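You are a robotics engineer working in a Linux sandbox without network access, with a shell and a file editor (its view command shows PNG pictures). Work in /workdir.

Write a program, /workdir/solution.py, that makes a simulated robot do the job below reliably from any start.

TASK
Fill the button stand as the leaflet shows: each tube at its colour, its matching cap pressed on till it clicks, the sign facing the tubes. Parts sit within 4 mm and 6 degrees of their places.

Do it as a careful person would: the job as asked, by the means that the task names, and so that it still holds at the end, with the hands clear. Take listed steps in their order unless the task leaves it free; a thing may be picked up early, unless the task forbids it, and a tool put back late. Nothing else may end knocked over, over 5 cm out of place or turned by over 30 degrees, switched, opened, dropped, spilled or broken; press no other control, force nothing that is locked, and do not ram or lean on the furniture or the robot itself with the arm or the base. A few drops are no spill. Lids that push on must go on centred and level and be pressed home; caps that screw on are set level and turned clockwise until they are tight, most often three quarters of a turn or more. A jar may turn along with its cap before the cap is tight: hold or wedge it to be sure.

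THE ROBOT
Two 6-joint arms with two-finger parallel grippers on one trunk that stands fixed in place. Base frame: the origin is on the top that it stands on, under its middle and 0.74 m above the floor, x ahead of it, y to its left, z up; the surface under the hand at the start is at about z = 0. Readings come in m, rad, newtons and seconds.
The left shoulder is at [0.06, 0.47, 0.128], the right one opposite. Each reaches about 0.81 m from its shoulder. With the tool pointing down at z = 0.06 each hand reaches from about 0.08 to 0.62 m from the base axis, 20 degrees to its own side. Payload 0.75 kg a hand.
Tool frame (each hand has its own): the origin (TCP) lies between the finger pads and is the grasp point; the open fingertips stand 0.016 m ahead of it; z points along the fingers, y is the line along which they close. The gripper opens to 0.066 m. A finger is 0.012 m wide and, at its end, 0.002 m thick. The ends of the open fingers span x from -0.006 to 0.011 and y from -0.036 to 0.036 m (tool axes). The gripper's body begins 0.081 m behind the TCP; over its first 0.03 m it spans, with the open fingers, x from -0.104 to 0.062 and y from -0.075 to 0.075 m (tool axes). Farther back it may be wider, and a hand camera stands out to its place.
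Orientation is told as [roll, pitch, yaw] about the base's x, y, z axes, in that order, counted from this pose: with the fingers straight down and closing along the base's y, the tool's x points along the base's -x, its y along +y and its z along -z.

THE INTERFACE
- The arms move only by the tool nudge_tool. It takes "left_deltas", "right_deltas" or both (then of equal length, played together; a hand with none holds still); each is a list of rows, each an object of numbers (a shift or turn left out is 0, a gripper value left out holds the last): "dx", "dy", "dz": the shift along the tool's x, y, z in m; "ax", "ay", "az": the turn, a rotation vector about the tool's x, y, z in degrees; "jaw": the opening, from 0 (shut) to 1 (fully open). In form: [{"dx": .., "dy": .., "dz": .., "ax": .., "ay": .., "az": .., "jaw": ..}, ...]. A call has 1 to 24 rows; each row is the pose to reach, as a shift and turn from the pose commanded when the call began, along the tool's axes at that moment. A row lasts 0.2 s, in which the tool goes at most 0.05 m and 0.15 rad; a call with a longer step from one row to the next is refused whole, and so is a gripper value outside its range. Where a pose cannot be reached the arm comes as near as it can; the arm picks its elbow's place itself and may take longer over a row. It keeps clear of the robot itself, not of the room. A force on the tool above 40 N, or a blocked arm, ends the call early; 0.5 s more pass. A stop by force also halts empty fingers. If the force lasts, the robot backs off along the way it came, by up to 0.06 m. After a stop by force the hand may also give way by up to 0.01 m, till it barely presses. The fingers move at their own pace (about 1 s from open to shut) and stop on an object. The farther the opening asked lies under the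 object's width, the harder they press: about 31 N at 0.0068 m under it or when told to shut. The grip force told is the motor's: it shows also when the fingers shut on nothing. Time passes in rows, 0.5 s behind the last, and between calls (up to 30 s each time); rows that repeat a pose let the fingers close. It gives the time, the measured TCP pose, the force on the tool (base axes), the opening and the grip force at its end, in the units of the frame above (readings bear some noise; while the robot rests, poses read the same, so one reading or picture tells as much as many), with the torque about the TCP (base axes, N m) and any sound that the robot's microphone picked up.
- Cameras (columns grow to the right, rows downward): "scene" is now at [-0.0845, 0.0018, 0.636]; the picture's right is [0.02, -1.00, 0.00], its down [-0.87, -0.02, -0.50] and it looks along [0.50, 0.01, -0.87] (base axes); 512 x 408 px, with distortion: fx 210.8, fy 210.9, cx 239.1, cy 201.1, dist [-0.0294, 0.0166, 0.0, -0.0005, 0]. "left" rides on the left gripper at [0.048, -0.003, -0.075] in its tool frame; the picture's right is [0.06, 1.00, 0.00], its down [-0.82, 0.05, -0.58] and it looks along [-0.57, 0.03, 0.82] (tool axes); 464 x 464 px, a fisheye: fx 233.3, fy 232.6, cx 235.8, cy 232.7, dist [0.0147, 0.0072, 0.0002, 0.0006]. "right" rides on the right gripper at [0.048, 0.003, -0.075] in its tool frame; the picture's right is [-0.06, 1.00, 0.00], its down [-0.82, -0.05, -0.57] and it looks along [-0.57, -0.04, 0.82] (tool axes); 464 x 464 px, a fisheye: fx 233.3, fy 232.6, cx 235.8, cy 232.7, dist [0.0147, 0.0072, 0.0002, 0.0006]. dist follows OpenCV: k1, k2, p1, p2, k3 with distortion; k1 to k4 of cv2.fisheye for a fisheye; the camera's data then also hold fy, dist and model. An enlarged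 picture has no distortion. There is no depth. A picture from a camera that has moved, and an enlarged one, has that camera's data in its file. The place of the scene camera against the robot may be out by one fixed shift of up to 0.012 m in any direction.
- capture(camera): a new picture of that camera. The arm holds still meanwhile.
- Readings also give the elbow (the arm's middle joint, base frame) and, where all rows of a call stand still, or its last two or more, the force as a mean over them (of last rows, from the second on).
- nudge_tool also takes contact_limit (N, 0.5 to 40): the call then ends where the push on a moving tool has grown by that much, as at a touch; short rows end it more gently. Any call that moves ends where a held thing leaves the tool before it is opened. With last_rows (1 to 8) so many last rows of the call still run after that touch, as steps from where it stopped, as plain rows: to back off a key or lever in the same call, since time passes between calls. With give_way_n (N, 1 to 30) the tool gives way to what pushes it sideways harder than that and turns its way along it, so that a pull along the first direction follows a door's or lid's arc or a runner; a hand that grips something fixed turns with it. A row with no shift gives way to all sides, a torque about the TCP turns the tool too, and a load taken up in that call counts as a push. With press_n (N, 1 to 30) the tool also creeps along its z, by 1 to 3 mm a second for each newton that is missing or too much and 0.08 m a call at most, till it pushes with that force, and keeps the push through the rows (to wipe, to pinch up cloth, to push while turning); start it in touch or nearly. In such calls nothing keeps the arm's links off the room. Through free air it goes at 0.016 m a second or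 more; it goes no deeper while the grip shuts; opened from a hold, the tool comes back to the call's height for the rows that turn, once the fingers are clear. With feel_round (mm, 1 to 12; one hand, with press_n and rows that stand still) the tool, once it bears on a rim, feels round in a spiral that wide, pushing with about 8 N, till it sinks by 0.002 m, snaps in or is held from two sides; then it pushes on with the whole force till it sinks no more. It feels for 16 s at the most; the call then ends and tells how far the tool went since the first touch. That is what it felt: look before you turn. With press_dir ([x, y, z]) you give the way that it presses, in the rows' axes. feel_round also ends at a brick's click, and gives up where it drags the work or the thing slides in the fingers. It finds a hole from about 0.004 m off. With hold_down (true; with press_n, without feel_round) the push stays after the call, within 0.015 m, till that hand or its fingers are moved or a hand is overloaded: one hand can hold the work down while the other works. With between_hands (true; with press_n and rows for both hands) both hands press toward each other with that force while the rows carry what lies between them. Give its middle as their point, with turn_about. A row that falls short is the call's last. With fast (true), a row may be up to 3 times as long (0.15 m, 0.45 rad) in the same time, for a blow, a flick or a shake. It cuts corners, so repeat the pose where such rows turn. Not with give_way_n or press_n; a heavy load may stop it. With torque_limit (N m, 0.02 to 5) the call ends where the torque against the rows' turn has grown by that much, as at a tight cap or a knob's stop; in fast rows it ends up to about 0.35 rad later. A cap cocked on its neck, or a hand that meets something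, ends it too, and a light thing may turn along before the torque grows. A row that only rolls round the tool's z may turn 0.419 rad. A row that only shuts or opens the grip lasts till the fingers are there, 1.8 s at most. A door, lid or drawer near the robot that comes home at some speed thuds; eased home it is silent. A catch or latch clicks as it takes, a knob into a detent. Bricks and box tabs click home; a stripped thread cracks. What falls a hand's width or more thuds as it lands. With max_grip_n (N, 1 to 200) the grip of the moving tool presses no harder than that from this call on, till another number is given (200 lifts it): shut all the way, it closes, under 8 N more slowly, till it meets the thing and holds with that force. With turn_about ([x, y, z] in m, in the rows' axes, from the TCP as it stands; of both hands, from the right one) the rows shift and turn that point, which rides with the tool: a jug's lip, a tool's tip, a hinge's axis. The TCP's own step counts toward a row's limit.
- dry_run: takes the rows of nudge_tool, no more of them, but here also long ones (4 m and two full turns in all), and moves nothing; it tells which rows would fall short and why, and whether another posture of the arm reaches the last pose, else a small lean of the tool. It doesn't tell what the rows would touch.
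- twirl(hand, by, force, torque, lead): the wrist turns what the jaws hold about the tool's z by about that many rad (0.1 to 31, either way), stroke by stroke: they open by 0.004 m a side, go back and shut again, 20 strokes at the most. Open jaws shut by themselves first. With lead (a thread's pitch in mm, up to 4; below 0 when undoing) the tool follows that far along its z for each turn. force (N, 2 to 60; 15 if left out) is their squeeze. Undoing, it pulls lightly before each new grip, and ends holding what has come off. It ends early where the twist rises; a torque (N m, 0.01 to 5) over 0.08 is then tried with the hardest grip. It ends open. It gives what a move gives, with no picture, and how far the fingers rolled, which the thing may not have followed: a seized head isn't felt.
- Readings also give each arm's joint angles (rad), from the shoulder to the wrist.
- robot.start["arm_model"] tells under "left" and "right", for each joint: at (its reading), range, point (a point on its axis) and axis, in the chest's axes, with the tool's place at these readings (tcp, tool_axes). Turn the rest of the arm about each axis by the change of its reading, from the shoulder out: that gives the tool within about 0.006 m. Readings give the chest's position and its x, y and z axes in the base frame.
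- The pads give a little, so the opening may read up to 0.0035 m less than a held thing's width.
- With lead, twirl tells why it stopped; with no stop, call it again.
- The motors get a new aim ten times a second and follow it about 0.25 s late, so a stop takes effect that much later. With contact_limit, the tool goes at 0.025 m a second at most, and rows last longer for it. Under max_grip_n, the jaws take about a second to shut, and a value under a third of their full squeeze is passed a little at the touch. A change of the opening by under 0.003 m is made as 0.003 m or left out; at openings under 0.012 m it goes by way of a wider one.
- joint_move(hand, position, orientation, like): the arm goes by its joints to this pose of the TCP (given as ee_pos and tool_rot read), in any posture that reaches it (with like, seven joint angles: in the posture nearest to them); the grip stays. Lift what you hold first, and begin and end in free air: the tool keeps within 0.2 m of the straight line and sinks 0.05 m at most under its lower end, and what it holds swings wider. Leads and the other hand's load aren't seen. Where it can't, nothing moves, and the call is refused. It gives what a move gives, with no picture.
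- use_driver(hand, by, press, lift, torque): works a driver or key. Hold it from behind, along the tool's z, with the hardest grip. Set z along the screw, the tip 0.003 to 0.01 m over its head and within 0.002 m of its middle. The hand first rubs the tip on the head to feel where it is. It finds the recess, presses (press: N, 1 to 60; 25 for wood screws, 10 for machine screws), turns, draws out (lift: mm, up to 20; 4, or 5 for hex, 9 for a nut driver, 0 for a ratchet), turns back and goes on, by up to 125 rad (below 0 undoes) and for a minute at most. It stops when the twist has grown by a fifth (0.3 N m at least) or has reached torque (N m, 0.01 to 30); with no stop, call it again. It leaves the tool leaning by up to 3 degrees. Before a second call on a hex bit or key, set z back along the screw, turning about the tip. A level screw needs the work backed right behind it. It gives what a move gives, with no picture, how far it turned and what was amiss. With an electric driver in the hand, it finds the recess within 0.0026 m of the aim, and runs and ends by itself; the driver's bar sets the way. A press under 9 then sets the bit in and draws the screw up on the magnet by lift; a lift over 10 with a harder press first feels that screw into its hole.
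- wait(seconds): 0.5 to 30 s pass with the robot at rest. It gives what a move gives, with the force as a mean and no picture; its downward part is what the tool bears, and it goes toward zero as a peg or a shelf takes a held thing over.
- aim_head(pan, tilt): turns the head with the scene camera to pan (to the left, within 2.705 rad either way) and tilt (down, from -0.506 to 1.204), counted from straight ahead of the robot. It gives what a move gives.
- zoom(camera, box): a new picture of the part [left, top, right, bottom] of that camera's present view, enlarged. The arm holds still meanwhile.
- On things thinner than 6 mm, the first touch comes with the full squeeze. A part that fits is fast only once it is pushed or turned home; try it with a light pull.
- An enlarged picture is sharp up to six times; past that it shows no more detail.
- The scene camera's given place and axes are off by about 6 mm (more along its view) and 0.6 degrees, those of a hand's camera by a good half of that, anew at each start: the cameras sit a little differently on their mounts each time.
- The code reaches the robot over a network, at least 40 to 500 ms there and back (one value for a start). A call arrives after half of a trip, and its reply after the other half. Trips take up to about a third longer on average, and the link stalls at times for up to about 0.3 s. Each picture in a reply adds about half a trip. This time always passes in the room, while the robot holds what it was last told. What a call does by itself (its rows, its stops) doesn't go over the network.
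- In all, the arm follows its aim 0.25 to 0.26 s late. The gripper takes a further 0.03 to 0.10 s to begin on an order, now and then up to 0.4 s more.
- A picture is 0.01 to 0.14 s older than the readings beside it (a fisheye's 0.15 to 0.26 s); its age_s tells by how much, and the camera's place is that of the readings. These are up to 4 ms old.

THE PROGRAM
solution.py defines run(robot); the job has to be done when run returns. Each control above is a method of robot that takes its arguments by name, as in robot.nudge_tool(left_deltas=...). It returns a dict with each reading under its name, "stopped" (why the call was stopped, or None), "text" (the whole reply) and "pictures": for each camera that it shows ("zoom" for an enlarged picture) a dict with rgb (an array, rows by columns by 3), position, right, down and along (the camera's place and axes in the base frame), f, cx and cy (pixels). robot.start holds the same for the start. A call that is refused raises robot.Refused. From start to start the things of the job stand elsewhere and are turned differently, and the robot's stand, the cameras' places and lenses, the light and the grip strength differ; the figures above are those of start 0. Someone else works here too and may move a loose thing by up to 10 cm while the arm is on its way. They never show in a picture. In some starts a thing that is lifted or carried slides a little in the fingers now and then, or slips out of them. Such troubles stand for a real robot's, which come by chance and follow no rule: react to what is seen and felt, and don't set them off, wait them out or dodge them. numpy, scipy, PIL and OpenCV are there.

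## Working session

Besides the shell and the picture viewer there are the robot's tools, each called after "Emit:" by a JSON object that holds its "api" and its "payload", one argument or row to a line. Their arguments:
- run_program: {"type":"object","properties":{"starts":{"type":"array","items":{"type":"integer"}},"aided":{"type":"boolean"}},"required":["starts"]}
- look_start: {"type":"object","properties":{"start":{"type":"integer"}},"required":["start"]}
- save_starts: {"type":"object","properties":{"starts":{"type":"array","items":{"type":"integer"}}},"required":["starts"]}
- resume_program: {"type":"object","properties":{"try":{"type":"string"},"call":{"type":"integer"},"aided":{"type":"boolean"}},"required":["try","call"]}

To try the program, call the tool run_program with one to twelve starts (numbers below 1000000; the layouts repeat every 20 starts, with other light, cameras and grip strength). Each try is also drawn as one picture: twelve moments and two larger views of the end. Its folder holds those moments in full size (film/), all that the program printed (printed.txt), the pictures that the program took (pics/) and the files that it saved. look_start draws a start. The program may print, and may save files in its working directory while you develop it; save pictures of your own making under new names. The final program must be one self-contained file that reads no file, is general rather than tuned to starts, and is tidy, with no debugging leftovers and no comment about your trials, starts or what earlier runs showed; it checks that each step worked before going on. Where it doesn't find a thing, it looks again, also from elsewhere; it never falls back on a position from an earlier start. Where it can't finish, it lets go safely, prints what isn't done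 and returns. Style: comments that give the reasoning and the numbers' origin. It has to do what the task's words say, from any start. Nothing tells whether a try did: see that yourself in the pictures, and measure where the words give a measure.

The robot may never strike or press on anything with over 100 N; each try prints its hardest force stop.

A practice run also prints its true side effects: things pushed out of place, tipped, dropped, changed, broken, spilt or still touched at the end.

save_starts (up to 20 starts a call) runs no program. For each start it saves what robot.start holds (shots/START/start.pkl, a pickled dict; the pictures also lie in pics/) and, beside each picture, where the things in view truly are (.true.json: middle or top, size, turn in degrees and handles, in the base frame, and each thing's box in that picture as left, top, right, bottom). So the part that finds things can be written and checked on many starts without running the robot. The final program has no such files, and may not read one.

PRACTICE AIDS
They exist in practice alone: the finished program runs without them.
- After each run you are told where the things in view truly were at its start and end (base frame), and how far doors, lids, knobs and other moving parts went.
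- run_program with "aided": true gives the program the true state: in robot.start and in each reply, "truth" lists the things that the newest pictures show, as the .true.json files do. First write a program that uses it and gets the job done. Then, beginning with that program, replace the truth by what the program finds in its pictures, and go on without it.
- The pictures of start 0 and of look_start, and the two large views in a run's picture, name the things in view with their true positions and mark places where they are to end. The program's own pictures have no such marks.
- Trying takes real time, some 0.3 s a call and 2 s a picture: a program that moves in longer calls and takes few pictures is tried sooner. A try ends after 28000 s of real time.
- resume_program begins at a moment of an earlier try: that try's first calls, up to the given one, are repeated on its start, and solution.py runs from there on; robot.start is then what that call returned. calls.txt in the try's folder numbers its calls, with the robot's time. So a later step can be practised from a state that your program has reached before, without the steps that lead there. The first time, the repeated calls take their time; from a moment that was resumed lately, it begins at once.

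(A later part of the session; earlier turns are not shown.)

```bash
cd /workdir; cat build.sh; wc -l src/*; cat src/p7_job.py
```

```text
#!/bin/sh
cd /workdir; cat src/p*.py > solution.py; for f in "$@"; do cat dev/$f.py >> solution.py; done; python3 -m py_compile solution.py; wc -l solution.py
  212 src/p1_base.py
  145 src/p2_fit.py
  397 src/p3_things.py
  273 src/p4_arm.py
  121 src/p5_plan.py
  176 src/p6_table.py
  497 src/p7_job.py
 1821 total


# ---------------------------------------------------------------- the job

class Job:
    def __init__(self, robot):
        self.link = Link(robot)
        self.arms = [Arm(self.link, "left"), Arm(self.link, "right")]
        self.table = Table(self.link)

    def run(self):
        table = self.table
        self.attempt("head", self.link.call, "aim_head", pan=0, tilt=1.0)
        for step in (table.tubes, table.caps, [table.sign]):  # the leaflet's order
            for part in step * 3:  # a part that is hemmed in may be free once its neighbours are gone
                if not part.done and (not isinstance(part, Cap) or table.tubes[part.colour].done):
                    self.finish(part)
        self.free_hands()
        for arm in self.arms:
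            self.attempt(arm.name + " arm", self.park, arm)
        left = [part.name for part in table.parts if not part.done]
        print("Not done: " + ", ".join(left) if left else "All tubes, caps and the sign are in place.")

    def attempt(self, subject, step, *arguments, **named):
        try:
            step(*arguments, **named)
        except Setback as why:
            print(f"{subject}: {why}")
            for arm in self.arms:
                arm.mishaps.append(arm.tool)

    def finish(self, part):
        self.free_hands(but=part)
        for _ in range(5):
            if not part.done:
                self.attempt(part.name, self.work_on, part)

    def free_hands(self, but=None):
        """What wouldn't go in is set down on the table."""
        for arm in self.arms * 3:
            if arm.load not in (None, but):
                self.attempt(arm.load.name, self.set_down, arm, arm.load)

    def work_on(self, part):
        """Goes on with the part from wherever it is now: on the table, in a hand, or in its place but not home."""
        self.survey()
        for arm in self.arms:
            if arm.load is part:  # after a setback a new grip may do better, but the sign can't stand on the table
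                return (self.deliver if isinstance(part, Sign) else self.set_down)(arm, part)
        if isinstance(part, Sign) and (part.T is None or self.table.is_near_place(part)):
            self.post_watcher(self.arms[0])
            if self.check_sign(self.arms[1]):
                return
        self.locate(part)
        in_place = self.table.is_near_place(part)
        _, arm, tool = self.best_grip(part, part.T)
        if arm is None:
            _, arm, tool = self.best_grip(part, part.T, 0.005)
        if arm is None:
            raise Setback("neither hand can get at it")
        self.park(self.other(arm))
        held = self.approach(arm, part, tool)
        if in_place and isinstance(part, RoundPart) and part.clicked and self.check(arm, part, part.T):
            return
        self.grasp(arm, part, held)
        if in_place and isinstance(part, Cap):
            return self.press_home(arm, part)
        arm.rise(part.RISE)
        self.deliver(arm, part)

    def survey(self):
        for arm in self.arms:
            self.park(arm)
        self.table.survey([arm.load for arm in self.arms])
        if not all(arm.calibrated for arm in self.arms):
            self.calibrate(next(arm for arm in self.arms if not arm.calibrated))
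            self.survey()

    def locate(self, part):
        if part.T is not None and tumbles(part.T):
            self.inspect(part)
        if part.T is None:
            self.seek(part)

    def seek(self, part):
        """Looks for a part that the scene camera doesn't show, with the hands' cameras from several places."""
        for x, y in ((0.3, 0.22), (0.3, -0.22), (0.45, 0.1), (0.45, -0.1), (0.15, 0.15), (0.15, -0.15), (0.35, 0.42), (0.35, -0.42)):
            arm = self.arms[y < 0]
            try:
                self.park(self.other(arm))
                self.table.spot(part, [self.vantage(arm, np.array([x, y, 0]), 0, 0.3)], places_near([x, y, 0], 0.18))
                if part.T is not None and tumbles(part.T):
                    self.inspect(part)
            except Setback:
                continue
            if part.T is not None:
                return
        raise Setback("no camera shows it")

    def inspect(self, part):
        """Takes a close, slanting look along a fallen part: from afar its two ends look alike."""
        headings = bearing(part.T[:3, 2]) + (around(2)[:, None] + [-0.6, 0, 0.6]).ravel()
        tools = np.array([pose(part.middle(part.T), attitude(heading, tilt)) @ pose(-back * Z)
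                          for heading in headings for tilt in (0.35, 0.6) for back in (0.1, 0.14, 0.18)])
        costs = np.array([stance_costs(arm, tools, 0, OPEN, self.table.solids(), -0.01) for arm in self.arms])
        costs += 3 * length(tools[:, :3, 3] - part.middle(part.T)) - np.abs(tools[:, :3, 2] @ part.T[:3, 2])
        if np.isfinite(costs.min()):
            k, n = np.unravel_index(costs.argmin(), costs.shape)
            self.park(self.other(self.arms[k]))
            self.travel(self.arms[k], tools[n], OPEN)
            self.table.spot(part, [self.arms[k].look()], places_near(part.middle(part.T), 0.06))

    def other(self, arm):
        return self.arms[1 - self.arms.index(arm)]

    # ------------------------------------------------ getting about

    def travel(self, arm, goal, jaw=None):
        skin = hand_skin(max(arm.value("opening"), jaw or 0))
        if arm.load is not None:
            skin = np.concatenate([skin, apply(arm.held, arm.load.skin())])
        solids = [TABLE, *self.table.solids(arm.load), *hand_solids(self.other(arm).tool)]
        if clearance(arm.tool[None], skin, solids)[0] < 0.003:
            arm.rise(0.045)
        arm.move(*find_way(arm, goal, skin, solids), jaw=jaw)

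    def park(self, arm, heading=0, tilt=0):
        """Puts the hand high in front of its shoulder, out of the scene camera's way."""
        if arm.load is not None:
            tilt = max(0, chart(arm, arm.tool)[4])
        goal = unchart(arm, np.array([[-0.13 * np.sign(arm.shoulder[1]), 0.22, 0.34, heading, tilt]]))[0]
        if length((arm.tool - goal)[:3, 3]) > 0.04:
            self.travel(arm, goal, OPEN if arm.load is None else None)

    def vantage(self, arm, point, swing, tilt, jaw=None):
        """Brings the hand to where its camera looks down on the point from about 0.25 m."""
        way = bearing(point - arm.shoulder)
        tools = np.array([pose(point * [1, 1, 0] - back * radial(way) + height * Z, attitude(way + swing, tilt))
                          for back in np.arange(0.03, 0.25, 0.03) for height in (0.2, 0.24)])
        able = (arm.slack(tools) > 0.015) & (clearance(tools, hand_skin(OPEN), self.table.solids()) > 0.035)
        if not able.any():
            raise Setback(f"the {arm.name} hand has nowhere to look from")
        self.travel(arm, tools[able.argmax()], jaw)
        return arm.look()

    def calibrate(self, arm):
        """Finds the camera's place on the hand, then the arm's errors from sights of the stand in several poses."""
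        stand, fingers_found = self.table.stand, False
        for swing, tilt in ((0, 0.1), (0.7, 0.3), (-0.6, 0.2)):
            pic = self.vantage(arm, stand.T[:3, 3], swing, tilt, OPEN)
            fingers_found = fingers_found or arm.find_fingers(pic)
            if fingers_found or swing < 0:
                arm.find_itself(pic, stand)
        arm.calibrated = True

    # ------------------------------------------------ taking things

    def placings(self, arm, part, grips, give=0):
        """For each grip, the cost and the tool pose of putting the part in its place with this arm."""
        table = self.table
        solids = table.solids(part, table.tubes[part.colour]) if isinstance(part, Cap) else table.solids(part)
        costs, tools = best_stances(arm, part, table.place(part), grips, part.ENTRY, part.WIDTH + 0.01, solids, give)
        if isinstance(part, Sign):  # the hand needs room to tip the board either way
            tipped = raised(tools, part.SEAT)[:, None] @ pose(axes=turn(Y, np.array([-0.2, 0.2])))
            costs = costs + np.minimum(strain(arm.slack(tipped).min(1) + 0.01, 0.025), 2)
        return costs, tools

    def takeovers(self, taker, sign, holds):
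        """For each way that one hand may hold the sign, the cost and the grip by which the other best takes over."""
        grips, costs = sign.grips(pose())
        costs = costs + self.placings(taker, sign, grips)[0]
        best = np.argsort(costs)[:40]
        tools, skin = inv(grips[best]), hand_skin(sign.WIDTH + sign.GAPE)
        gaps = np.array([np.min([clearance(raised(tools, h), skin, hand_solids(inv(held))) for h in (-sign.RISE, 0, sign.RISE)], 0)
                         for held in holds])
        total = costs[best] + 2 * strain(gaps - 0.012, 0.035)
        return total.min(1), grips[best][total.argmin(1)]

    def best_grip(self, part, T, give=0):
        """The cost, arm and tool pose of taking the part at T, best so that this arm can also put it in."""
        grips, costs = part.grips(T)
        options = [(np.inf, None, None)]
        for arm in self.arms:
            picks, tools = best_stances(arm, part, T, grips, part.RISE, part.WIDTH + part.GAPE, self.table.solids(part), give)
            able = np.isfinite(picks)
            if able.any():
                total = (costs + picks)[able]
                if not tumbles(T):
                    passing = 1.2 + self.takeovers(self.other(arm), part, grips[able])[0] if isinstance(part, Sign) else 5
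                    total += np.minimum(self.placings(arm, part, grips[able])[0], passing)
                options.append((total.min(), arm, tools[able][total.argmin()]))
        return min(options, key=lambda option: option[0])

    def approach(self, arm, part, tool):
        """Brings the open hand over the tool pose, and gives the part's pose in that frame: the grip to be taken."""
        self.travel(arm, raised(tool, part.RISE), part.WIDTH + part.GAPE)
        return inv(tool) @ part.T

    def grasp(self, arm, part, held):
        """Takes that grip on the part, as the hand's own camera now shows it."""
        expected, doubt = part.T, 12 if tumbles(part.T) else 6  # in mm; a slanting look tells the place less well
        cov = part.doubt(expected, doubt, 2.5)
        for _ in range(4):
            seen = part.align([arm.look()], expected, cov)
            if seen is None and isinstance(part, Sign):  # edge on over its wooden holder it may not stand out
                seen = part.align([self.link.zoom("scene", self.table.whole, apply(expected, part.SURROUND))], expected, cov)
            if seen is None or length((seen - expected)[:3, 3]) > 0.004 * doubt:
                raise Setback("it isn't where it was")
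            part.T, tool = seen, seen @ inv(held)
            if length((arm.tool - tool)[:2, 3]) < 0.0015:
                break
            arm.settle(raised(tool, part.RISE), PAD, 0.001)
        arm.lower(arm.tool[2, 3] - tool[2, 3], 6, 0.005, 0.003)
        # The fingers close only on what is between them: it may have been moved at the last moment.
        if isinstance(part, RoundPart) and not tumbles(part.T):
            seen = part.align([arm.look()], part.T, part.doubt(part.T, 2.5, 2))
        if seen is None or np.any(np.abs(apply(inv(arm.tool) @ seen @ inv(held), PAD) - PAD) > 0.006):
            arm.rise(part.RISE)
            raise Setback("it isn't between the fingers")
        arm.held = inv(arm.tool) @ seen
        arm.jaws(0)
        if not part.least_opening < arm.value("opening") < part.WIDTH + 0.003:
            self.let_go(arm, part)
            raise Setback("the fingers didn't close on it")
        arm.load, part.T = part, None
        arm.square_load()

    def see_load(self, arm, pictures, sideways=1):
        """Measures how the load sits in the fingers, and tells whether that worked. It can slide and pivot only in
        the plane of the pads; sideways (mm) is the doubt across them."""
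        part = arm.load
        pivots = np.outer(np.radians(part.PIVOTS), np.eye(6)[4])
        for leeway in (1, 3):
            cov = doubts([2.5 * leeway, sideways, 3 * leeway], np.multiply(part.SWAY, [1, leeway, 1]))
            seen = part.align(pictures, arm.tool @ arm.held, cov, arm.tool @ pose(PAD), pivots)
            if seen is not None and part.certainty(pictures, seen) >= 1:
                arm.held = inv(arm.tool) @ seen
                return True
        return False

    def let_go(self, arm, part):
        """Opens a little, so as to clear the neighbours, and rises."""
        if arm.load is part and self.other(arm).load is not part:
            part.T = arm.tool @ arm.held
        arm.load = None
        arm.jaws(min(OPEN, max(part.WIDTH, arm.value("opening")) + (0.02 if isinstance(part, Sign) else 0.011)))
        arm.rise(part.RISE)

    # ------------------------------------------------ putting things in

    def deliver(self, arm, part):
        costs, tools = self.placings(arm, part, arm.held[None], 0.005)
        if isinstance(part, Sign):
            takeover, grip = self.takeovers(self.other(arm), part, arm.held[None])
            if costs[0] > 1.2 + takeover[0]:
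                arm = self.hand_over(arm, part, grip[0])
            return self.put_sign(arm, part, self.table.place(part))
        if not (np.isfinite(costs[0]) and part.is_handy(arm.held)):
            return self.set_down(arm, part)
        self.travel(arm, raised(tools[0], part.ENTRY))
        (self.put_tube if isinstance(part, Tube) else self.put_cap)(arm, part, tools[0] @ arm.held)

    def sight(self, arm, needed=True):
        """Measures where the load is against the stand.

        For a tube or a cap the hand's own picture tells that. The sign hides its slot from there, so it is watched
        by the scene camera and the free hand, which look across each other.
        """
        if isinstance(arm.load, Sign):
            arm.find_itself(arm.look(), self.table.stand, needed=False)
            if not self.see_load(arm, self.outside_views(arm, arm.tool @ arm.held), 1.5):
                raise Setback("no camera shows its face")
            return arm.square_load()
        pic = arm.look()
        arm.find_itself(pic, self.table.stand, needed)
        self.see_load(arm, [pic])
        return pic

    def outside_views(self, arm, T):
        points = apply(T, Sign.SURROUND)
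        return [self.link.zoom("scene", self.table.whole, points), self.other(arm).zoom(points)]

    def hover(self, arm, T, point=np.zeros(3), tolerance=0.0009):
        """Brings the load to the pose T, till the camera shows its point right over where that belongs."""
        for _ in range(4):
            arm.settle(T @ inv(arm.held), apply(arm.held, point), 0.0007)
            self.sight(arm, needed=False)
            if length((apply(arm.tool @ arm.held, point) - apply(T, point))[:2]) < tolerance:
                break

    def height_over(self, arm, T, point=np.zeros(3)):
        return (apply(arm.tool @ arm.held, point) - apply(T, point))[2]

    def put_tube(self, arm, tube, place):
        for _ in range(3):
            self.sight(arm)
            self.hover(arm, raised(place, tube.SEAT + 0.01))
            arm.lower(self.height_over(arm, place) + 0.012, 8)
            if self.height_over(arm, place) < 0.008:
                self.let_go(arm, tube)
                if not self.check(arm, tube, place):
                    raise Setback("it isn't seen in its hole")
                return
            print(f"{tube.name}: it met the hole's rim")
            arm.rise(0.03)
        raise Setback("it doesn't go into its hole")

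    def check(self, arm, part, near):
        """A part counts as done once the hand, which has let go of it, sees its top where that belongs.

        A tube that is all the way down its hole stands flat on the bottom, within the 2 mm of play that it has.
        """
        pic, place, stand = arm.look(), self.table.place(part), self.table.stand
        arm.find_itself(pic, stand, needed=False)
        seen = part.align([pic], upright(near, place[2, 3]), doubts([2.5, 2.5, 2.5], [0.5, 0.5, 0]))
        if seen is not None:
            off = apply(seen, part.pivot) - apply(place, part.pivot)
            print(f"{part.name} is off by", np.round(off * 1000, 1))
            part.T, part.done = seen, length(off[:2]) < 0.006 and abs(off[2]) < 0.005
        if part.done:
            stand.filled[part.colour] = apply(inv(stand.T) @ place, part.pivot)[2]
        return part.done

    def put_cap(self, arm, cap, place):
        tube = self.table.tubes[cap.colour]
        for _ in range(3):
            seen = tube.align([self.sight(arm)], self.table.place(tube), doubts([2, 2, 0.7], [1, 1, 0]))
            if seen is None:
                raise Setback("its tube doesn't show")
            aim = pose([*apply(seen, tube.HEIGHT * Z)[:2], place[2, 3]], place[:3, :3])
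            self.hover(arm, raised(aim, cap.SEAT + 0.009))
            clicks = self.link.clicks
            arm.lower(self.height_over(arm, aim) + 0.012, 4)
            cap.clicked = self.link.clicks > clicks
            if cap.clicked or self.height_over(arm, aim) < 0.007:
                return self.press_home(arm, cap)
            print(f"{cap.name}: it met the tube's rim")
            arm.rise(cap.ENTRY - self.height_over(arm, aim))
        raise Setback("it doesn't go onto its tube")

    def press_home(self, arm, cap):
        """Presses the cap down, harder each time, till it clicks. A stop on force also takes the push off again."""
        clicks = self.link.clicks
        for force in (8, 12, 16):
            if not cap.clicked:
                arm.lower(0.06, force)
                cap.clicked = self.link.clicks > clicks
        self.let_go(arm, cap)
        if not cap.clicked:
            raise Setback("it didn't click")
        if not self.check(arm, cap, cap.T):
            raise Setback("it isn't seen on its tube")

    def free_spot(self, arm, part):
        """A pose on the table in which the hand can leave its load, as upright as the grip allows and easy to take
        up again; best within reach of the arm that is to put it in."""
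        solids, grips = self.table.solids(part), part.grips(pose())[0]
        taker = min(self.arms, key=lambda taker: self.placings(taker, part, grips)[0].min() + (taker is not arm))
        spots = pose([[x, y, 0] for x in np.arange(0.12, 0.5, 0.035) for y in np.arange(-0.35, 0.36, 0.035)])
        farthest = np.max([length(spots[:, :2, 3] - a.shoulder[:2]) for a in (arm, taker)], 0)
        crowding = 3 * strain(clearance(spots, part.skin(), solids) - 0.01, 0.06) + 10 * np.maximum(0, farthest - 0.5)
        for rest in part.rests:
            options = []
            for k in np.argsort(crowding)[:40]:
                tools = (spots[k] @ rest[:, None] @ part.turns @ inv(arm.held)).reshape(-1, 4, 4)
                costs = crowding[k] + stance_costs(arm, tools, part.RISE, part.WIDTH + 0.01, solids, 0)
                options.append((costs.min(), tools[costs.argmin()] @ arm.held))
            options = sorted((option for option in options if np.isfinite(option[0])), key=lambda option: option[0])
            for batch in (options[:8], options[8:20]):
                totals = [cost + self.best_grip(part, T)[0] for cost, T in batch]
                if np.isfinite(totals).any():
                    return batch[np.argmin(totals)][1]
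        raise Setback("there is no spot to set it down")

    def set_down(self, arm, part):
        spot = self.free_spot(arm, part)
        self.travel(arm, raised(spot, part.RISE) @ inv(arm.held))
        self.see_load(arm, [arm.look()])
        arm.square_load()
        arm.settle(raised(spot, 0.015) @ inv(arm.held), PAD, 0.003)
        arm.lower(self.height_over(arm, spot) + 0.01, 4)
        self.let_go(arm, part)

    # ------------------------------------------------ the sign

    def hand_over(self, giver, sign, grip):
        """The sign can't stand on the table, so it goes from hand to hand in the air. Gives the arm that has it."""
        taker, solids = self.other(giver), self.table.solids(sign)
        spots = (pose([[x, y, z] for x in (0.22, 0.3, 0.38) for y in (-0.12, 0, 0.12) for z in (0.05, 0.14)])[:, None]
                 @ turns_at(0, around(16))).reshape(-1, 4, 4)
        costs = strain(clearance(spots, sign.skin(), solids) - 0.02, 0.03)
        for arm, held in ((giver, giver.held), (taker, grip)):
            costs += stance_costs(arm, spots @ inv(held), sign.RISE, sign.WIDTH + sign.GAPE, solids, -0.01)
        if not np.isfinite(costs.min()):
            raise Setback("the hands have nowhere to meet")
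        spot = spots[costs.argmin()]
        self.travel(giver, spot @ inv(giver.held))
        self.see_load(giver, [self.link.zoom("scene", self.table.whole, apply(spot, sign.SURROUND))], 3)
        giver.square_load()
        giver.move(spot @ inv(giver.held), step=0.005)
        sign.T = giver.tool @ giver.held
        self.grasp(taker, sign, self.approach(taker, sign, sign.T @ inv(grip)))
        self.let_go(giver, sign)
        self.park(giver)
        return taker

    def post_watcher(self, arm):
        """Turns the parked hand toward the stand, and finds just where its camera is."""
        stand = self.table.stand
        self.park(arm, wrap(bearing(stand.T[:3, 3] - arm.shoulder - 0.22 * X) + 0.13 * np.sign(arm.shoulder[1])), 0.7)
        arm.look()
        arm.find_itself(arm.zoom(apply(stand.T, stand.SURROUND)), stand)

    def put_sign(self, arm, sign, place):
        """The slot leaves under a millimetre all round, and a level board that misses it jams. So one corner goes in
        first, well inside the slot's end, and swings against that end; from there the board sinks along its side."""
        self.post_watcher(self.other(arm))
        self.travel(arm, raised(place, sign.ENTRY) @ inv(arm.held))
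        self.sight(arm)
        mouth, first = raised(place, sign.SEAT), 1 if wrist_of(inv(arm.held))[0] > 0 else -1

        def tipped(degrees, inward, height):
            corner = side * sign.HALF * X
            return mouth @ pose(corner + [-side * inward, 0, height], turn(Y, side * np.radians(degrees))) @ pose(-corner)

        def depths():
            self.sight(arm)
            found = sorted(-self.height_over(arm, mouth, end * sign.HALF * X) for end in (-1, 1))
            print("corners", np.round(found, 4), np.round(untwist(inv(mouth) @ arm.tool @ arm.held) * np.repeat([1e3, 57.3], 3), 1))
            return found

        for side in (first, -first) * 2:  # a miss turns the board in the pads; the other corner then turns the hand back
            self.hover(arm, tipped(11, 0.014, 0.005), side * sign.HALF * X, 0.001)
            # The corner weaves across the slot as it comes down. Friction takes some 5 mm off each way.
            level = raised(arm.tool, -self.height_over(arm, mouth, side * sign.HALF * X))
            arm.move(*[pose(0.001 * (across * mouth[:3, 1] - down * Z)) @ level for across, down in (
                (0, 4), (6, 6), (-6, 8), (7, 9), (-5, 10), (0, 11))], step=0.002)
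            if depths()[1] > 0.0045:
                break
            arm.rise(0.02)
        else:
            raise Setback("its corner doesn't find the slot")
        # Tipped by under 8 degrees, the board fits into the slot's length. At 7 the second corner is 17 mm higher.
        against, *sinking = self.guides(arm, (tipped(7, 0, -0.007), -3 * side), (tipped(4, 0, -0.014), -6 * side),
                                        (tipped(2, 0, -sign.SEAT), -8 * side))
        self.work_into(arm, against)
        arm.move(*sinking, step=0.002)
        shallow, deep = depths()
        if deep < 0.01:
            raise Setback("its corner came out of the slot")
        if shallow < 0.005:  # jammed; it stands by itself, and a new grip undoes its turn in the pads
            self.work_into(arm, raised(arm.tool, 0.004))
        else:
            if shallow < 0.018:
                arm.move(*self.guides(arm, (place, 0)), step=0.002)
                depths()
            # It drops the last bit. Pressed down or sideways, it would spring over and lean on the slot's wall.
            for _ in range(2):
                arm.move(raised(place, 0.002) @ inv(arm.held), step=0.002, contact_limit=5)
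        self.let_go(arm, sign)
        self.park(arm)
        if not self.check_sign(arm):
            raise Setback("it isn't seen down in its slot")

    def guides(self, arm, *steps):
        """Tool poses that bring the sign to poses within its own plane: across that, the slot knows best.

        With each pose comes a further turn of the hand about the pads (degrees). The board slips in them as on a
        stiff hinge, and so stays pressed against the slot's end.
        """
        now, hinge = arm.tool @ arm.held, apply(inv(arm.held), PAD)
        return [now @ twist(untwist(inv(now) @ T) * [1, 0, 1, 0, 1, 0]) @ pose(hinge, turn(Y, np.radians(push)))
                @ pose(-hinge) @ inv(arm.held) for T, push in steps]

    def work_into(self, arm, T):
        """Goes to the tool pose, and again while friction leaves it short in the plane of the pads."""
        for _ in range(4):
            arm.move(T, step=0.002)
            off = untwist(inv(T) @ arm.tool)
            if length(off[[0, 2]]) < 0.002 and abs(off[4]) < 0.02:
                break

    def check_sign(self, arm):
        """Both its lower corners have to be down; a corner that has missed the slot stands 26 mm higher."""
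        sign = self.table.sign
        place = self.table.place(sign)
        pictures = self.outside_views(arm, place)
        fits = [sign.align(pictures, berth, doubts([3, 2, 2], [2, 2, 1])) for berth in place @ sign.berths]
        certainty, seen = best_of((0 if T is None else sign.certainty(pictures, T), T) for T in fits)
        print("end", round(certainty, 1), seen is not None and np.round(untwist(inv(place) @ seen) * np.repeat([1e3, 57.3], 3), 1))
        if certainty >= 1:
            sign.T, sign.done = seen, apply(inv(place) @ seen, [sign.HALF * X, -sign.HALF * X])[:, 2].max() < 0.007
        return sign.done


def run(robot):
    Job(robot).run()
```

```bash
cd /workdir; cat src/p1_base.py src/p4_arm.py
```

```text
from functools import cached_property

import cv2
import numpy as np
from scipy.ndimage import map_coordinates
from scipy.spatial.transform import Rotation

# ---------------------------------------------------------------- poses (4 x 4 matrices, singly or in stacks)

X, Y, Z = np.eye(3)
inv = np.linalg.inv


def length(v):
    return np.linalg.norm(v, axis=-1)


def unit(v):
    return v / np.maximum(length(v), 1e-12)[..., None]


def wrap(angle):
    return (angle + np.pi) % (2 * np.pi) - np.pi


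def around(n):
    return np.arange(n) * 2 * np.pi / n


def radial(angles):
    return np.stack([np.cos(angles), np.sin(angles), np.zeros_like(angles)], -1)


def bearing(v):
    return np.arctan2(v[..., 1], v[..., 0])


def turn(axis, angle):
    return Rotation.from_rotvec(np.multiply.outer(angle, axis)).as_matrix()


def pose(position=(0, 0, 0), axes=np.eye(3)):
    T = np.zeros(np.broadcast_shapes(np.shape(position)[:-1], np.shape(axes)[:-2]) + (4, 4))
    T[..., :3, :3], T[..., :3, 3], T[..., 3, 3] = axes, position, 1
    return T


def twist(v):
    """The pose given by a shift v[:3] and a rotation vector v[3:]."""
    v = np.asarray(v, float)
    return pose(v[..., :3], Rotation.from_rotvec(v[..., 3:]).as_matrix())


def untwist(T):
    return np.r_[T[:3, 3], Rotation.from_matrix(T[:3, :3]).as_rotvec()]


def raised(T, height):
    return pose(height * Z) @ T


def apply(T, points):
    points = np.asarray(points, float)
    shift = T[..., :3, 3] if points.ndim == 1 else T[..., None, :3, 3]
    return points @ np.swapaxes(T[..., :3, :3], -1, -2) + shift


def turns_at(height, angles):
    return pose(height * Z, turn(Z, angles))


def nudged(T, x, about):
    """The pose T, moved by the twist x of the frame about."""
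    return about @ twist(x) @ inv(about) @ T


def upright(T, height):
    """The level pose at that height with the place and the turn that T has, seen from above."""
    return pose([*T[:2, 3], height], turn(Z, bearing(T[:3, 1]) - np.pi / 2))


def tumbles(T):
    """By how many quarter turns the pose has tipped over."""
    return round(np.arccos(np.clip(T[2, 2], -1, 1)) / (np.pi / 2))


# ---------------------------------------------------------------- pictures

COLOURS = ("red", "yellow", "green", "blue")
LABELS = RED, YELLOW, GREEN, BLUE, WOOD, SHADE, HOLLOW, BLACK, BOARD, GREY = range(10)
# The first five labels' colours, as multiples of the grey table's.
TINT = np.array([[1.23, 0.44, 0.41], [1.46, 1.27, 0.38], [0.44, 0.93, 0.53], [0.40, 0.66, 1.16], [1.22, 0.95, 0.64]])
# Through a tube's wall the buttons look pale: their red, green and blue over the mean of the three.
PASTEL = np.array([[1.168, 0.920, 0.912], [1.140, 1.039, 0.821], [0.970, 1.068, 0.962], [0.931, 0.961, 1.108]])
LUMA = np.ones(3)


def classify(rgb):
    """Labels each pixel. Hues: red 2, wood 32, yellow 48, green 132, the sign's board 155, blue 220 degrees.

    The bounds on brightness are low, since the hand shades what it is near. In bright light the red channel clips,
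    and wood takes on yellow's hue; but its green exceeds its blue by 0.4 at most, yellow's by 0.5 or more.
    """
    h, s, v = np.moveaxis(cv2.cvtColor(rgb, cv2.COLOR_RGB2HSV), -1, 0)
    labels = np.full(h.shape, GREY, np.uint8)
    labels[v < 0.36] = BLACK
    woody = (h > 16) & (h <= np.where(v > 0.95, 70, 42)) & (s > 0.24)
    labels[woody & (v > 0.16)] = HOLLOW
    labels[woody & (v > 0.45)] = SHADE
    labels[woody & (v > 0.72)] = WOOD
    labels[(h > 125) & (h < 190) & (s > 0.22) & (v > 0.1) & (v <= 0.5)] = BOARD
    labels[((h < 13) | (h > 345)) & (s > 0.42) & (v > 0.25)] = RED
    labels[(h > 42) & (h < 70) & ((s > 0.48) | (rgb[..., 1] - rgb[..., 2] > 0.45)) & (v > 0.4)] = YELLOW
    labels[(h > 105) & (((h < 148) & (s > 0.32) & (v > 0.5)) | ((h < 141) & (s > 0.45) & (v > 0.22)))] = GREEN
    labels[(h > 205) & (h < 238) & (s > 0.42) & (v > 0.28)] = BLUE
    return labels


class Picture:
    """A camera's picture with its lens model; T is the camera's pose in the base frame.

    The colours are divided by the table's (white), which takes out the camera's brightness and cast.
    """

    def __init__(self, data, white=None):
        axes = np.array([data["right"], data["down"], data["along"]], float).T
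        self.T = pose(data["position"], Rotation.from_matrix(axes).as_matrix())
        self.f = np.array([data["f"], data.get("fy", data["f"])])
        self.c = np.array([data["cx"], data["cy"]])
        self.fisheye = data.get("model") == "fisheye"
        self.k = np.array(data.get("dist", np.zeros(5)), float)
        raw = np.asarray(data["rgb"], np.float32)
        self.size = np.array(raw.shape[1::-1])
        self.white = self.table_colour(raw) if white is None else white
        self.rgb = cv2.GaussianBlur(raw / self.white.astype(np.float32), (0, 0), 0.7)
        self.labels, self.pale = classify(self.rgb), self.rgb.min(-1)
        # Most of any picture is plain, so the median colour change over two pixels is the camera's grain.
        change = np.sqrt(sum(np.sum(cv2.Sobel(self.rgb, -1, *d, scale=0.25) ** 2, -1) for d in ((1, 0), (0, 1))))
        self.grain = float(np.median(change))
        self.busy = cv2.GaussianBlur(np.clip((change - 1.5 * self.grain) / 0.015, 0, 1), (0, 0), 1.5)

    def likeness(self, tints):
        """For each tint, how like it each pixel is, whatever its brightness: from 0, as for the table, to 1."""
        rgb = cv2.GaussianBlur(self.rgb, (0, 0), 1.5)
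        shares, tints = rgb / (rgb.mean(-1, keepdims=True) + 1e-3), tints / tints.mean(1, keepdims=True)
        return [np.maximum(0, 1 - length(shares - tint) / length(tint - 1)) for tint in tints]

    @cached_property
    def pastel(self):
        return [likeness * (self.pale > 0.3) for likeness in self.likeness(PASTEL)]

    @cached_property
    def vivid(self):
        return [(likeness > 0.4) & (self.labels != GREY) for likeness in self.likeness(TINT[:4])]

    @staticmethod
    def table_colour(raw):
        px = raw[::3, ::3].reshape(-1, 3)
        top = px.max(1)
        grey = px[(top > 60) & (top - px.min(1) < 0.22 * top)]
        return np.median(grey, axis=0) if len(grey) > 200 else np.full(3, 140.0)

    def pixels(self, q):
        """Where points given in the camera's own frame show in the picture (OpenCV's two lens models)."""
        k = self.k
        if self.fisheye:
            r = np.maximum(np.hypot(q[..., 0], q[..., 1]), 1e-9)
            t = np.arctan2(r, q[..., 2])
            t2 = t * t
            bent = t * (1 + t2 * (k[0] + t2 * (k[1] + t2 * (k[2] + t2 * k[3]))))
            return q[..., :2] * (bent / r)[..., None] * self.f + self.c
        depth = np.maximum(q[..., 2], 1e-4)
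        x, y = q[..., 0] / depth, q[..., 1] / depth
        r2 = x * x + y * y
        gain = 1 + r2 * (k[0] + r2 * (k[1] + r2 * k[4]))
        return np.stack([x * gain + 2 * k[2] * x * y + k[3] * (r2 + 2 * x * x),
                         y * gain + 2 * k[3] * x * y + k[2] * (r2 + 2 * y * y)], -1) * self.f + self.c

    def project(self, points):
        return self.pixels(apply(inv(self.T), points))

    def shows(self, uv, margin=0):
        return np.all((uv >= margin) & (uv <= self.size - 1 - margin), axis=-1)

    def sample(self, uv):
        at = [uv[..., 1], uv[..., 0]]
        return np.stack([map_coordinates(self.rgb[..., c], at, order=1, mode="nearest") for c in range(3)], -1)

    def look_up(self, table, uv, outside):
        u, v = np.moveaxis(np.clip(np.rint(uv), 0, self.size - 1).astype(int), -1, 0)
        return np.where(self.shows(uv), table[v, u], outside)

    def label_at(self, uv):
        """The label of each pixel; outside the picture BLACK, the arms' colour, which says nothing."""
        return self.look_up(self.labels, uv, BLACK)

    def score(self, T, points, gains):
        """Sums the gains of the labels under the points, given in the frame(s) T of the camera's frame."""
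        table = np.zeros(len(LABELS))
        table[list(gains)] = list(gains.values())
        return table[self.label_at(self.pixels(apply(T, np.reshape(points, (-1, 3)))))].sum(-1)

    def total(self, table, T, points, outside=0):
        return self.look_up(table, self.pixels(apply(T, np.reshape(points, (-1, 3)))), outside).sum(-1)

    def paler(self, T, inside, outside, floor=0):
        """Counts the points inside that are clearly paler than their partners outside, and than the floor."""
        a, b = (self.look_up(self.pale, self.pixels(apply(T, points)), np.nan) for points in (inside, outside))
        return np.nansum(np.clip((a - np.maximum(b, floor)) / 0.12, 0, 1), -1)

    def whiter(self, T, inside, outside):
        return self.paler(T, inside, outside, 0.95)

# ---------------------------------------------------------------- the arms

# Link lengths, the upper arm's offset angle and the joints' ranges, from robot.start["arm_model"]. The wrist is
# kept bent one way only, clear of the straight pose in which its two roll joints line up.
UPPER, FORE, HAND, BEND = 0.306, 0.300, 0.1997, 0.1974
LOWEST = np.array([-2.9, -1.7, 0.1, -2.9, 0.15, -2.95])
HIGHEST = np.array([2.9, 1.17, 3.0, 2.9, 2.12, 2.95])
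REACH = 0.594  # from shoulder to wrist, a little short of the straight arm
FLANGE = turn(Y, np.pi / 2)
OPEN = 0.066


class Setback(Exception):
    """A step didn't work; the job looks at the table again and goes on from what it finds."""


def forward(shoulder, q):
    """The tool's pose at the joint angles q, and each joint's place and axis."""
    R = turn(Z, q[0])
    elbow = shoulder + UPPER * R @ turn(Y, q[1] + BEND) @ Z
    joints = [(shoulder, Z), (shoulder, R @ Y), (elbow, R @ Y)]
    R = R @ turn(Y, q[1] + q[2] - np.pi / 2)
    wrist = elbow + FORE * R @ X
    for axis, angle in zip((X, Y, X), q[3:]):
        joints.append((wrist, R @ axis))
        R = R @ turn(axis, angle)
    return pose(wrist + HAND * R @ X, R @ FLANGE), joints


def wrist_of(T):
    return T[..., :3, 3] - HAND * T[..., :3, 2]


def backward(shoulder, T):
    """The joint angles for the tool's pose, with the elbow up."""
    w = wrist_of(T) - shoulder
    d = np.clip(length(w), 0.05, UPPER + FORE - 1e-5)
    rise = np.arctan2(w[..., 2], length(w[..., :2]))
    lift = np.pi / 2 - rise - np.arccos((UPPER**2 + d * d - FORE**2) / (2 * UPPER * d)) - BEND
    slope = np.arccos((FORE**2 + d * d - UPPER**2) / (2 * FORE * d)) - rise
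    M = turn(Y, -slope) @ turn(Z, -bearing(w)) @ T[..., :3, :3] @ FLANGE.T
    return np.stack([bearing(w), lift, slope + np.pi / 2 - lift, np.arctan2(M[..., 1, 0], -M[..., 2, 0]),
                     np.arccos(np.clip(M[..., 0, 0], -1, 1)), np.arctan2(M[..., 0, 1], M[..., 0, 2])], -1)


def finger_edges(eye=None):
    """The outline of the fully open fingertips as the hand's camera sees it, in the tool frame."""
    edges, looks = Edges(), (-LUMA, label_set(BLACK), ~label_set(BLACK, BOARD))
    for side in (-1, 1):
        near, far = np.array([0.0093, 0.0336 * side, 0.016]), np.array([-0.0011, 0.0336 * side, 0.016])
        edges.line(near, far, Z, 0.001, *looks)
        edges.line(far, far + [-0.0043, 0, -0.025], -X, 0.001, *looks)
        edges.line(near, near + [0.0043, 0.0135 * side, -0.025], X, 0.001, *looks)
    return edges


class Link:
    """The robot's controls, and the newest readings of any reply."""

    def __init__(self, robot):
        self.robot, self.state, self.clicks = robot, dict(robot.start), 0

    def call(self, name, **arguments):
        try:
            reply = getattr(self.robot, name)(**arguments)
        except self.robot.Refused as why:
            raise Setback(f"{name} was refused: {why}") from None
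        self.state.update(reply)
        self.clicks += "snap" in reply["text"]
        return reply

    def capture(self, camera):
        return Picture(self.call("capture", camera=camera)["pictures"][camera])

    def zoom(self, camera, whole, points):
        """An enlarged picture of that part of the picture whole in which the points lie."""
        uv = np.clip(whole.project(points), 0, whole.size - 1)
        centre, half = (uv.max(0) + uv.min(0)) / 2, np.maximum(np.ptp(uv, axis=0) / 2, whole.size / 12)
        box = np.r_[np.maximum(centre - half, 0), np.minimum(centre + half, whole.size - 1)]
        pic = Picture(self.call("zoom", camera=camera, box=box.astype(int).tolist())["pictures"]["zoom"], whole.white)
        pic.T = whole.T
        return pic


class Arm:
    """One arm, with a running estimate of where its hand truly is.

    The readings are out by millimetres and degrees. A Kalman filter explains that by six joint offsets, a shift of
    the whole arm against the scene camera's frame, and a small rest that holds only near where it was seen.
    """

    LOCAL = doubts([1.5] * 3, [0.4] * 3)

    def __init__(self, link, name):
        self.link, self.name = link, name
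        start = link.robot.start
        self.shoulder = np.add(start["chest position"], start["arm_model"][name]["point"][1])
        self.bias = np.zeros(14)
        self.cov = np.diag(np.r_[np.array([0.015] * 3 + [0.04] * 3 + [0.008] * 2) ** 2, np.diag(self.LOCAL)])
        self.view = Picture(start["pictures"][name])  # the camera's newest whole picture
        self.mount = inv(self.reading) @ self.view.T
        self.calibrated = False
        self.mishaps = []  # tool poses at which a step failed: another try had better differ
        self.load = self.held = None  # the thing in the fingers, and its pose in the tool frame

    def value(self, key):
        return np.array(self.link.state[f"{self.name}_{key}"])

    @property
    def reading(self):
        return pose(self.value("ee_pos"), Rotation.from_euler("xyz", self.value("tool_rot")).as_matrix() @ DOWN)

    @property
    def tool(self):
        return self.true(self.reading)

    def true(self, reading):
        q = backward(self.shoulder, reading)
        bend = inv(forward(self.shoulder, q)[0]) @ forward(self.shoulder, q + self.bias[:6])[0]
        return pose([*self.bias[6:8], 0]) @ reading @ bend @ twist(self.bias[8:])

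    def to_read(self, T):
        """The reading at which the hand is truly at T, or as near as it gets without locking the elbow."""
        reading = T
        for _ in range(3):
            reading = reading @ inv(self.true(reading)) @ T
            w = wrist_of(reading) - self.shoulder
            reading = pose(unit(w) * min(0, REACH + 0.005 - length(w))) @ reading
        return reading

    def slack(self, T):
        """How far within its reach the arm has the poses T, in metres; 0.1 rad of a joint counts as 0.01 m."""
        shoulder = self.shoulder + [*self.bias[6:8], 0]
        q = backward(shoulder, T)
        return np.minimum(REACH - length(wrist_of(T) - shoulder), 0.1 * np.minimum(q - LOWEST, HIGHEST - q).min(-1))

    # ------------------------------------------------ seeing

    def look(self):
        self.view = self.link.capture(self.name)
        self.view.T = self.tool @ self.mount
        return self.view

    def zoom(self, points):
        self.view.T = self.tool @ self.mount  # an idle arm creeps a little while the other one works
        return self.link.zoom(self.name, self.view, points)

    def find_fingers(self, pic):
        """Corrects the camera's place on the hand by where it sees the open fingertips."""
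        points, _, outward = finger_edges().arrays()[:3]

        def place(x):
            return inv(self.mount) @ twist(x)

        def merit(x):
            return sum(pic.score(place(x), points + 0.002 * side * outward, {BLACK: -0.3 * side}) for side in (-1, 1))

        cov = doubts([3] * 3, [0.3] * 3)
        fit = Fit([(pic, finger_edges, place)], cov, search(merit, cov), (4, 3, 2))
        if fit.share > 0.7:
            self.mount = inv(twist(fit.x)) @ self.mount
            pic.T = self.tool @ self.mount
        return fit.share > 0.7

    def find_itself(self, pic, stand, needed=True):
        """Corrects the estimate of the hand's pose by where its camera sees the stand."""
        T, joints = forward(self.shoulder, backward(self.shoulder, self.reading) + self.bias[:6])
        R, seen = T[:3, :3], inv(self.tool) @ stand.T
        by_joint = np.array([np.r_[np.cross(axis, T[:3, 3] - point) @ R, axis @ R] for point, axis in joints]).T
        H = np.hstack([by_joint, np.vstack([R.T[:, :2], np.zeros((3, 2))]), np.eye(6)])

        def place(x):
            return inv(twist(x) @ self.mount) @ seen

        for leeway in (0, 3):  # the second time, allowing that the stand has been nudged
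            cov = self.cov.copy()
            cov[8:, 8:] += leeway**2 * self.LOCAL
            doubt = H @ cov @ H.T
            fit = best_fit([(pic, stand.edges, place)], doubt, lambda x: stand.merit(pic, place(x)), 0.7)
            if fit.hits >= stand.least_hits and fit.share > 0.3:
                gain = cov @ H.T @ inv(doubt)
                self.bias, self.cov = self.bias + gain @ fit.x, cov - gain @ (doubt - fit.cov) @ gain.T
                pic.T = self.tool @ self.mount
                return True
        if needed:
            raise Setback(f"the {self.name} hand doesn't see the stand where it was")
        return False

    def square_load(self):
        """The jaws centre what they close on, and turn it into the plane of the pads."""
        grip, up = self.load.GRIP * Z, unit(self.held[:3, 2] * [1, 0, 1])
        across = Y * (np.sign(self.held[1, 1]) if isinstance(self.load, Sign) else 1)
        self.held = pose(apply(self.held, grip) * [1, 0, 1], np.array([np.cross(across, up), across, up]).T) @ pose(-grip)

    # ------------------------------------------------ moving

    def send(self, readings, jaw=None, **options):
        """Runs rows through the readings. They count from where the hand stands, not from its last command,
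        so every move also makes good what the soft joints fell short by before."""
        first = base = self.reading
        for k in range(0, len(readings), 24):
            rows = []
            for T in readings[k:k + 24]:
                v = untwist(inv(base) @ T) * np.repeat([1, 180 / np.pi], 3)
                rows.append(dict(zip(("dx", "dy", "dz", "ax", "ay", "az"), v.tolist())))
                if jaw is not None:
                    rows[-1]["jaw"] = float(np.clip(jaw / OPEN, 0, 1))
            reply, base = self.link.call("nudge_tool", **{f"{self.name}_deltas": rows}, **options), T
            if reply["stopped"]:
                break
        way = untwist(inv(first) @ self.reading)
        keep = np.exp(-(length(way[:3]) + 0.2 * length(way[3:])) / 0.15)
        fade = np.r_[np.ones(8), np.full(6, keep)]
        self.bias, self.cov = self.bias * fade, self.cov * np.outer(fade, fade)
        self.cov[8:, 8:] += (1 - keep**2) * self.LOCAL
        if self.load is not None and self.value("opening") < self.load.least_opening:
            lost, self.load = self.load, None
            raise Setback(f"the {lost.name} left the fingers")
        if reply["stopped"] and "contact_limit" not in options:
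            raise Setback(f"the {self.name} arm was stopped: {reply['stopped']}")
        return reply

    def move(self, *poses, step=0.025, **options):
        """Goes through the true poses on straight lines, by at most step (m) a row, easing in and out."""
        knots = [self.reading] + [self.to_read(T) for T in poses]
        ways = [untwist(inv(A) @ B) for A, B in zip(knots, knots[1:])]
        marks = np.cumsum([0] + [max(length(w[:3]) / step, length(w[3:]) / min(0.12, 6 * step), 1e-6) for w in ways])
        n = int(np.ceil(marks[-1])) + (2 if marks[-1] > 2 else 0)
        pace = np.minimum(1, (0.5 + np.minimum(np.arange(n), np.arange(n)[::-1])) / 1.5)
        readings = []
        for s in np.cumsum(pace) / pace.sum() * marks[-1]:
            k = min(np.searchsorted(marks, s), len(ways)) - 1
            readings.append(knots[k] @ twist(ways[k] * (s - marks[k]) / (marks[k + 1] - marks[k])))
        return self.send(readings, **options)

    def jaws(self, width):
        return self.send([self.reading], width)

    def rise(self, height):
        """Goes straight up. The joints' friction turns round on the way, so a first move may fall well short."""
        goal = raised(self.tool, height)
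        for _ in range(3):
            self.move(goal, step=0.008)
            if (goal - self.tool)[2, 3] < 0.004:
                return
        if (goal - self.tool)[2, 3] > 0.02:
            raise Setback(f"the {self.name} hand doesn't come up")

    def settle(self, T, point, tolerance):
        """Brings the point of the tool frame to where the pose T has it, within the tolerance seen from above.

        Friction leaves each joint short on the side it came from. So the hand always ends by the same small loop,
        from above and from one side; the lag is then the same each time, and the next loop makes it good.
        """
        side = np.cross(Z, unit((T[:3, 3] - self.shoulder) * [1, 1, 0]))
        for _ in range(4):
            self.move(pose(0.012 * Z + 0.008 * side) @ T, raised(T, 0.010), T, step=0.005)
            if length((apply(self.tool, point) - apply(T, point))[:2]) < tolerance:
                break

    def lower(self, depth, force, step=0.003, short=np.inf):
        """Goes straight down by depth, or till it bears on something with that force.

        Joint friction can also end such a move, so it goes on for as long as the hand still sinks. It also goes on
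        where it has fallen short by more than short.
        """
        goal = self.tool[2, 3] - depth
        for _ in range(5):
            before = self.tool
            reply = self.move(raised(before, goal - before[2, 3]), step=step, contact_limit=force)
            if before[2, 3] - self.tool[2, 3] < 0.0015 or not (reply["stopped"] or self.tool[2, 3] - goal > short):
                break
```

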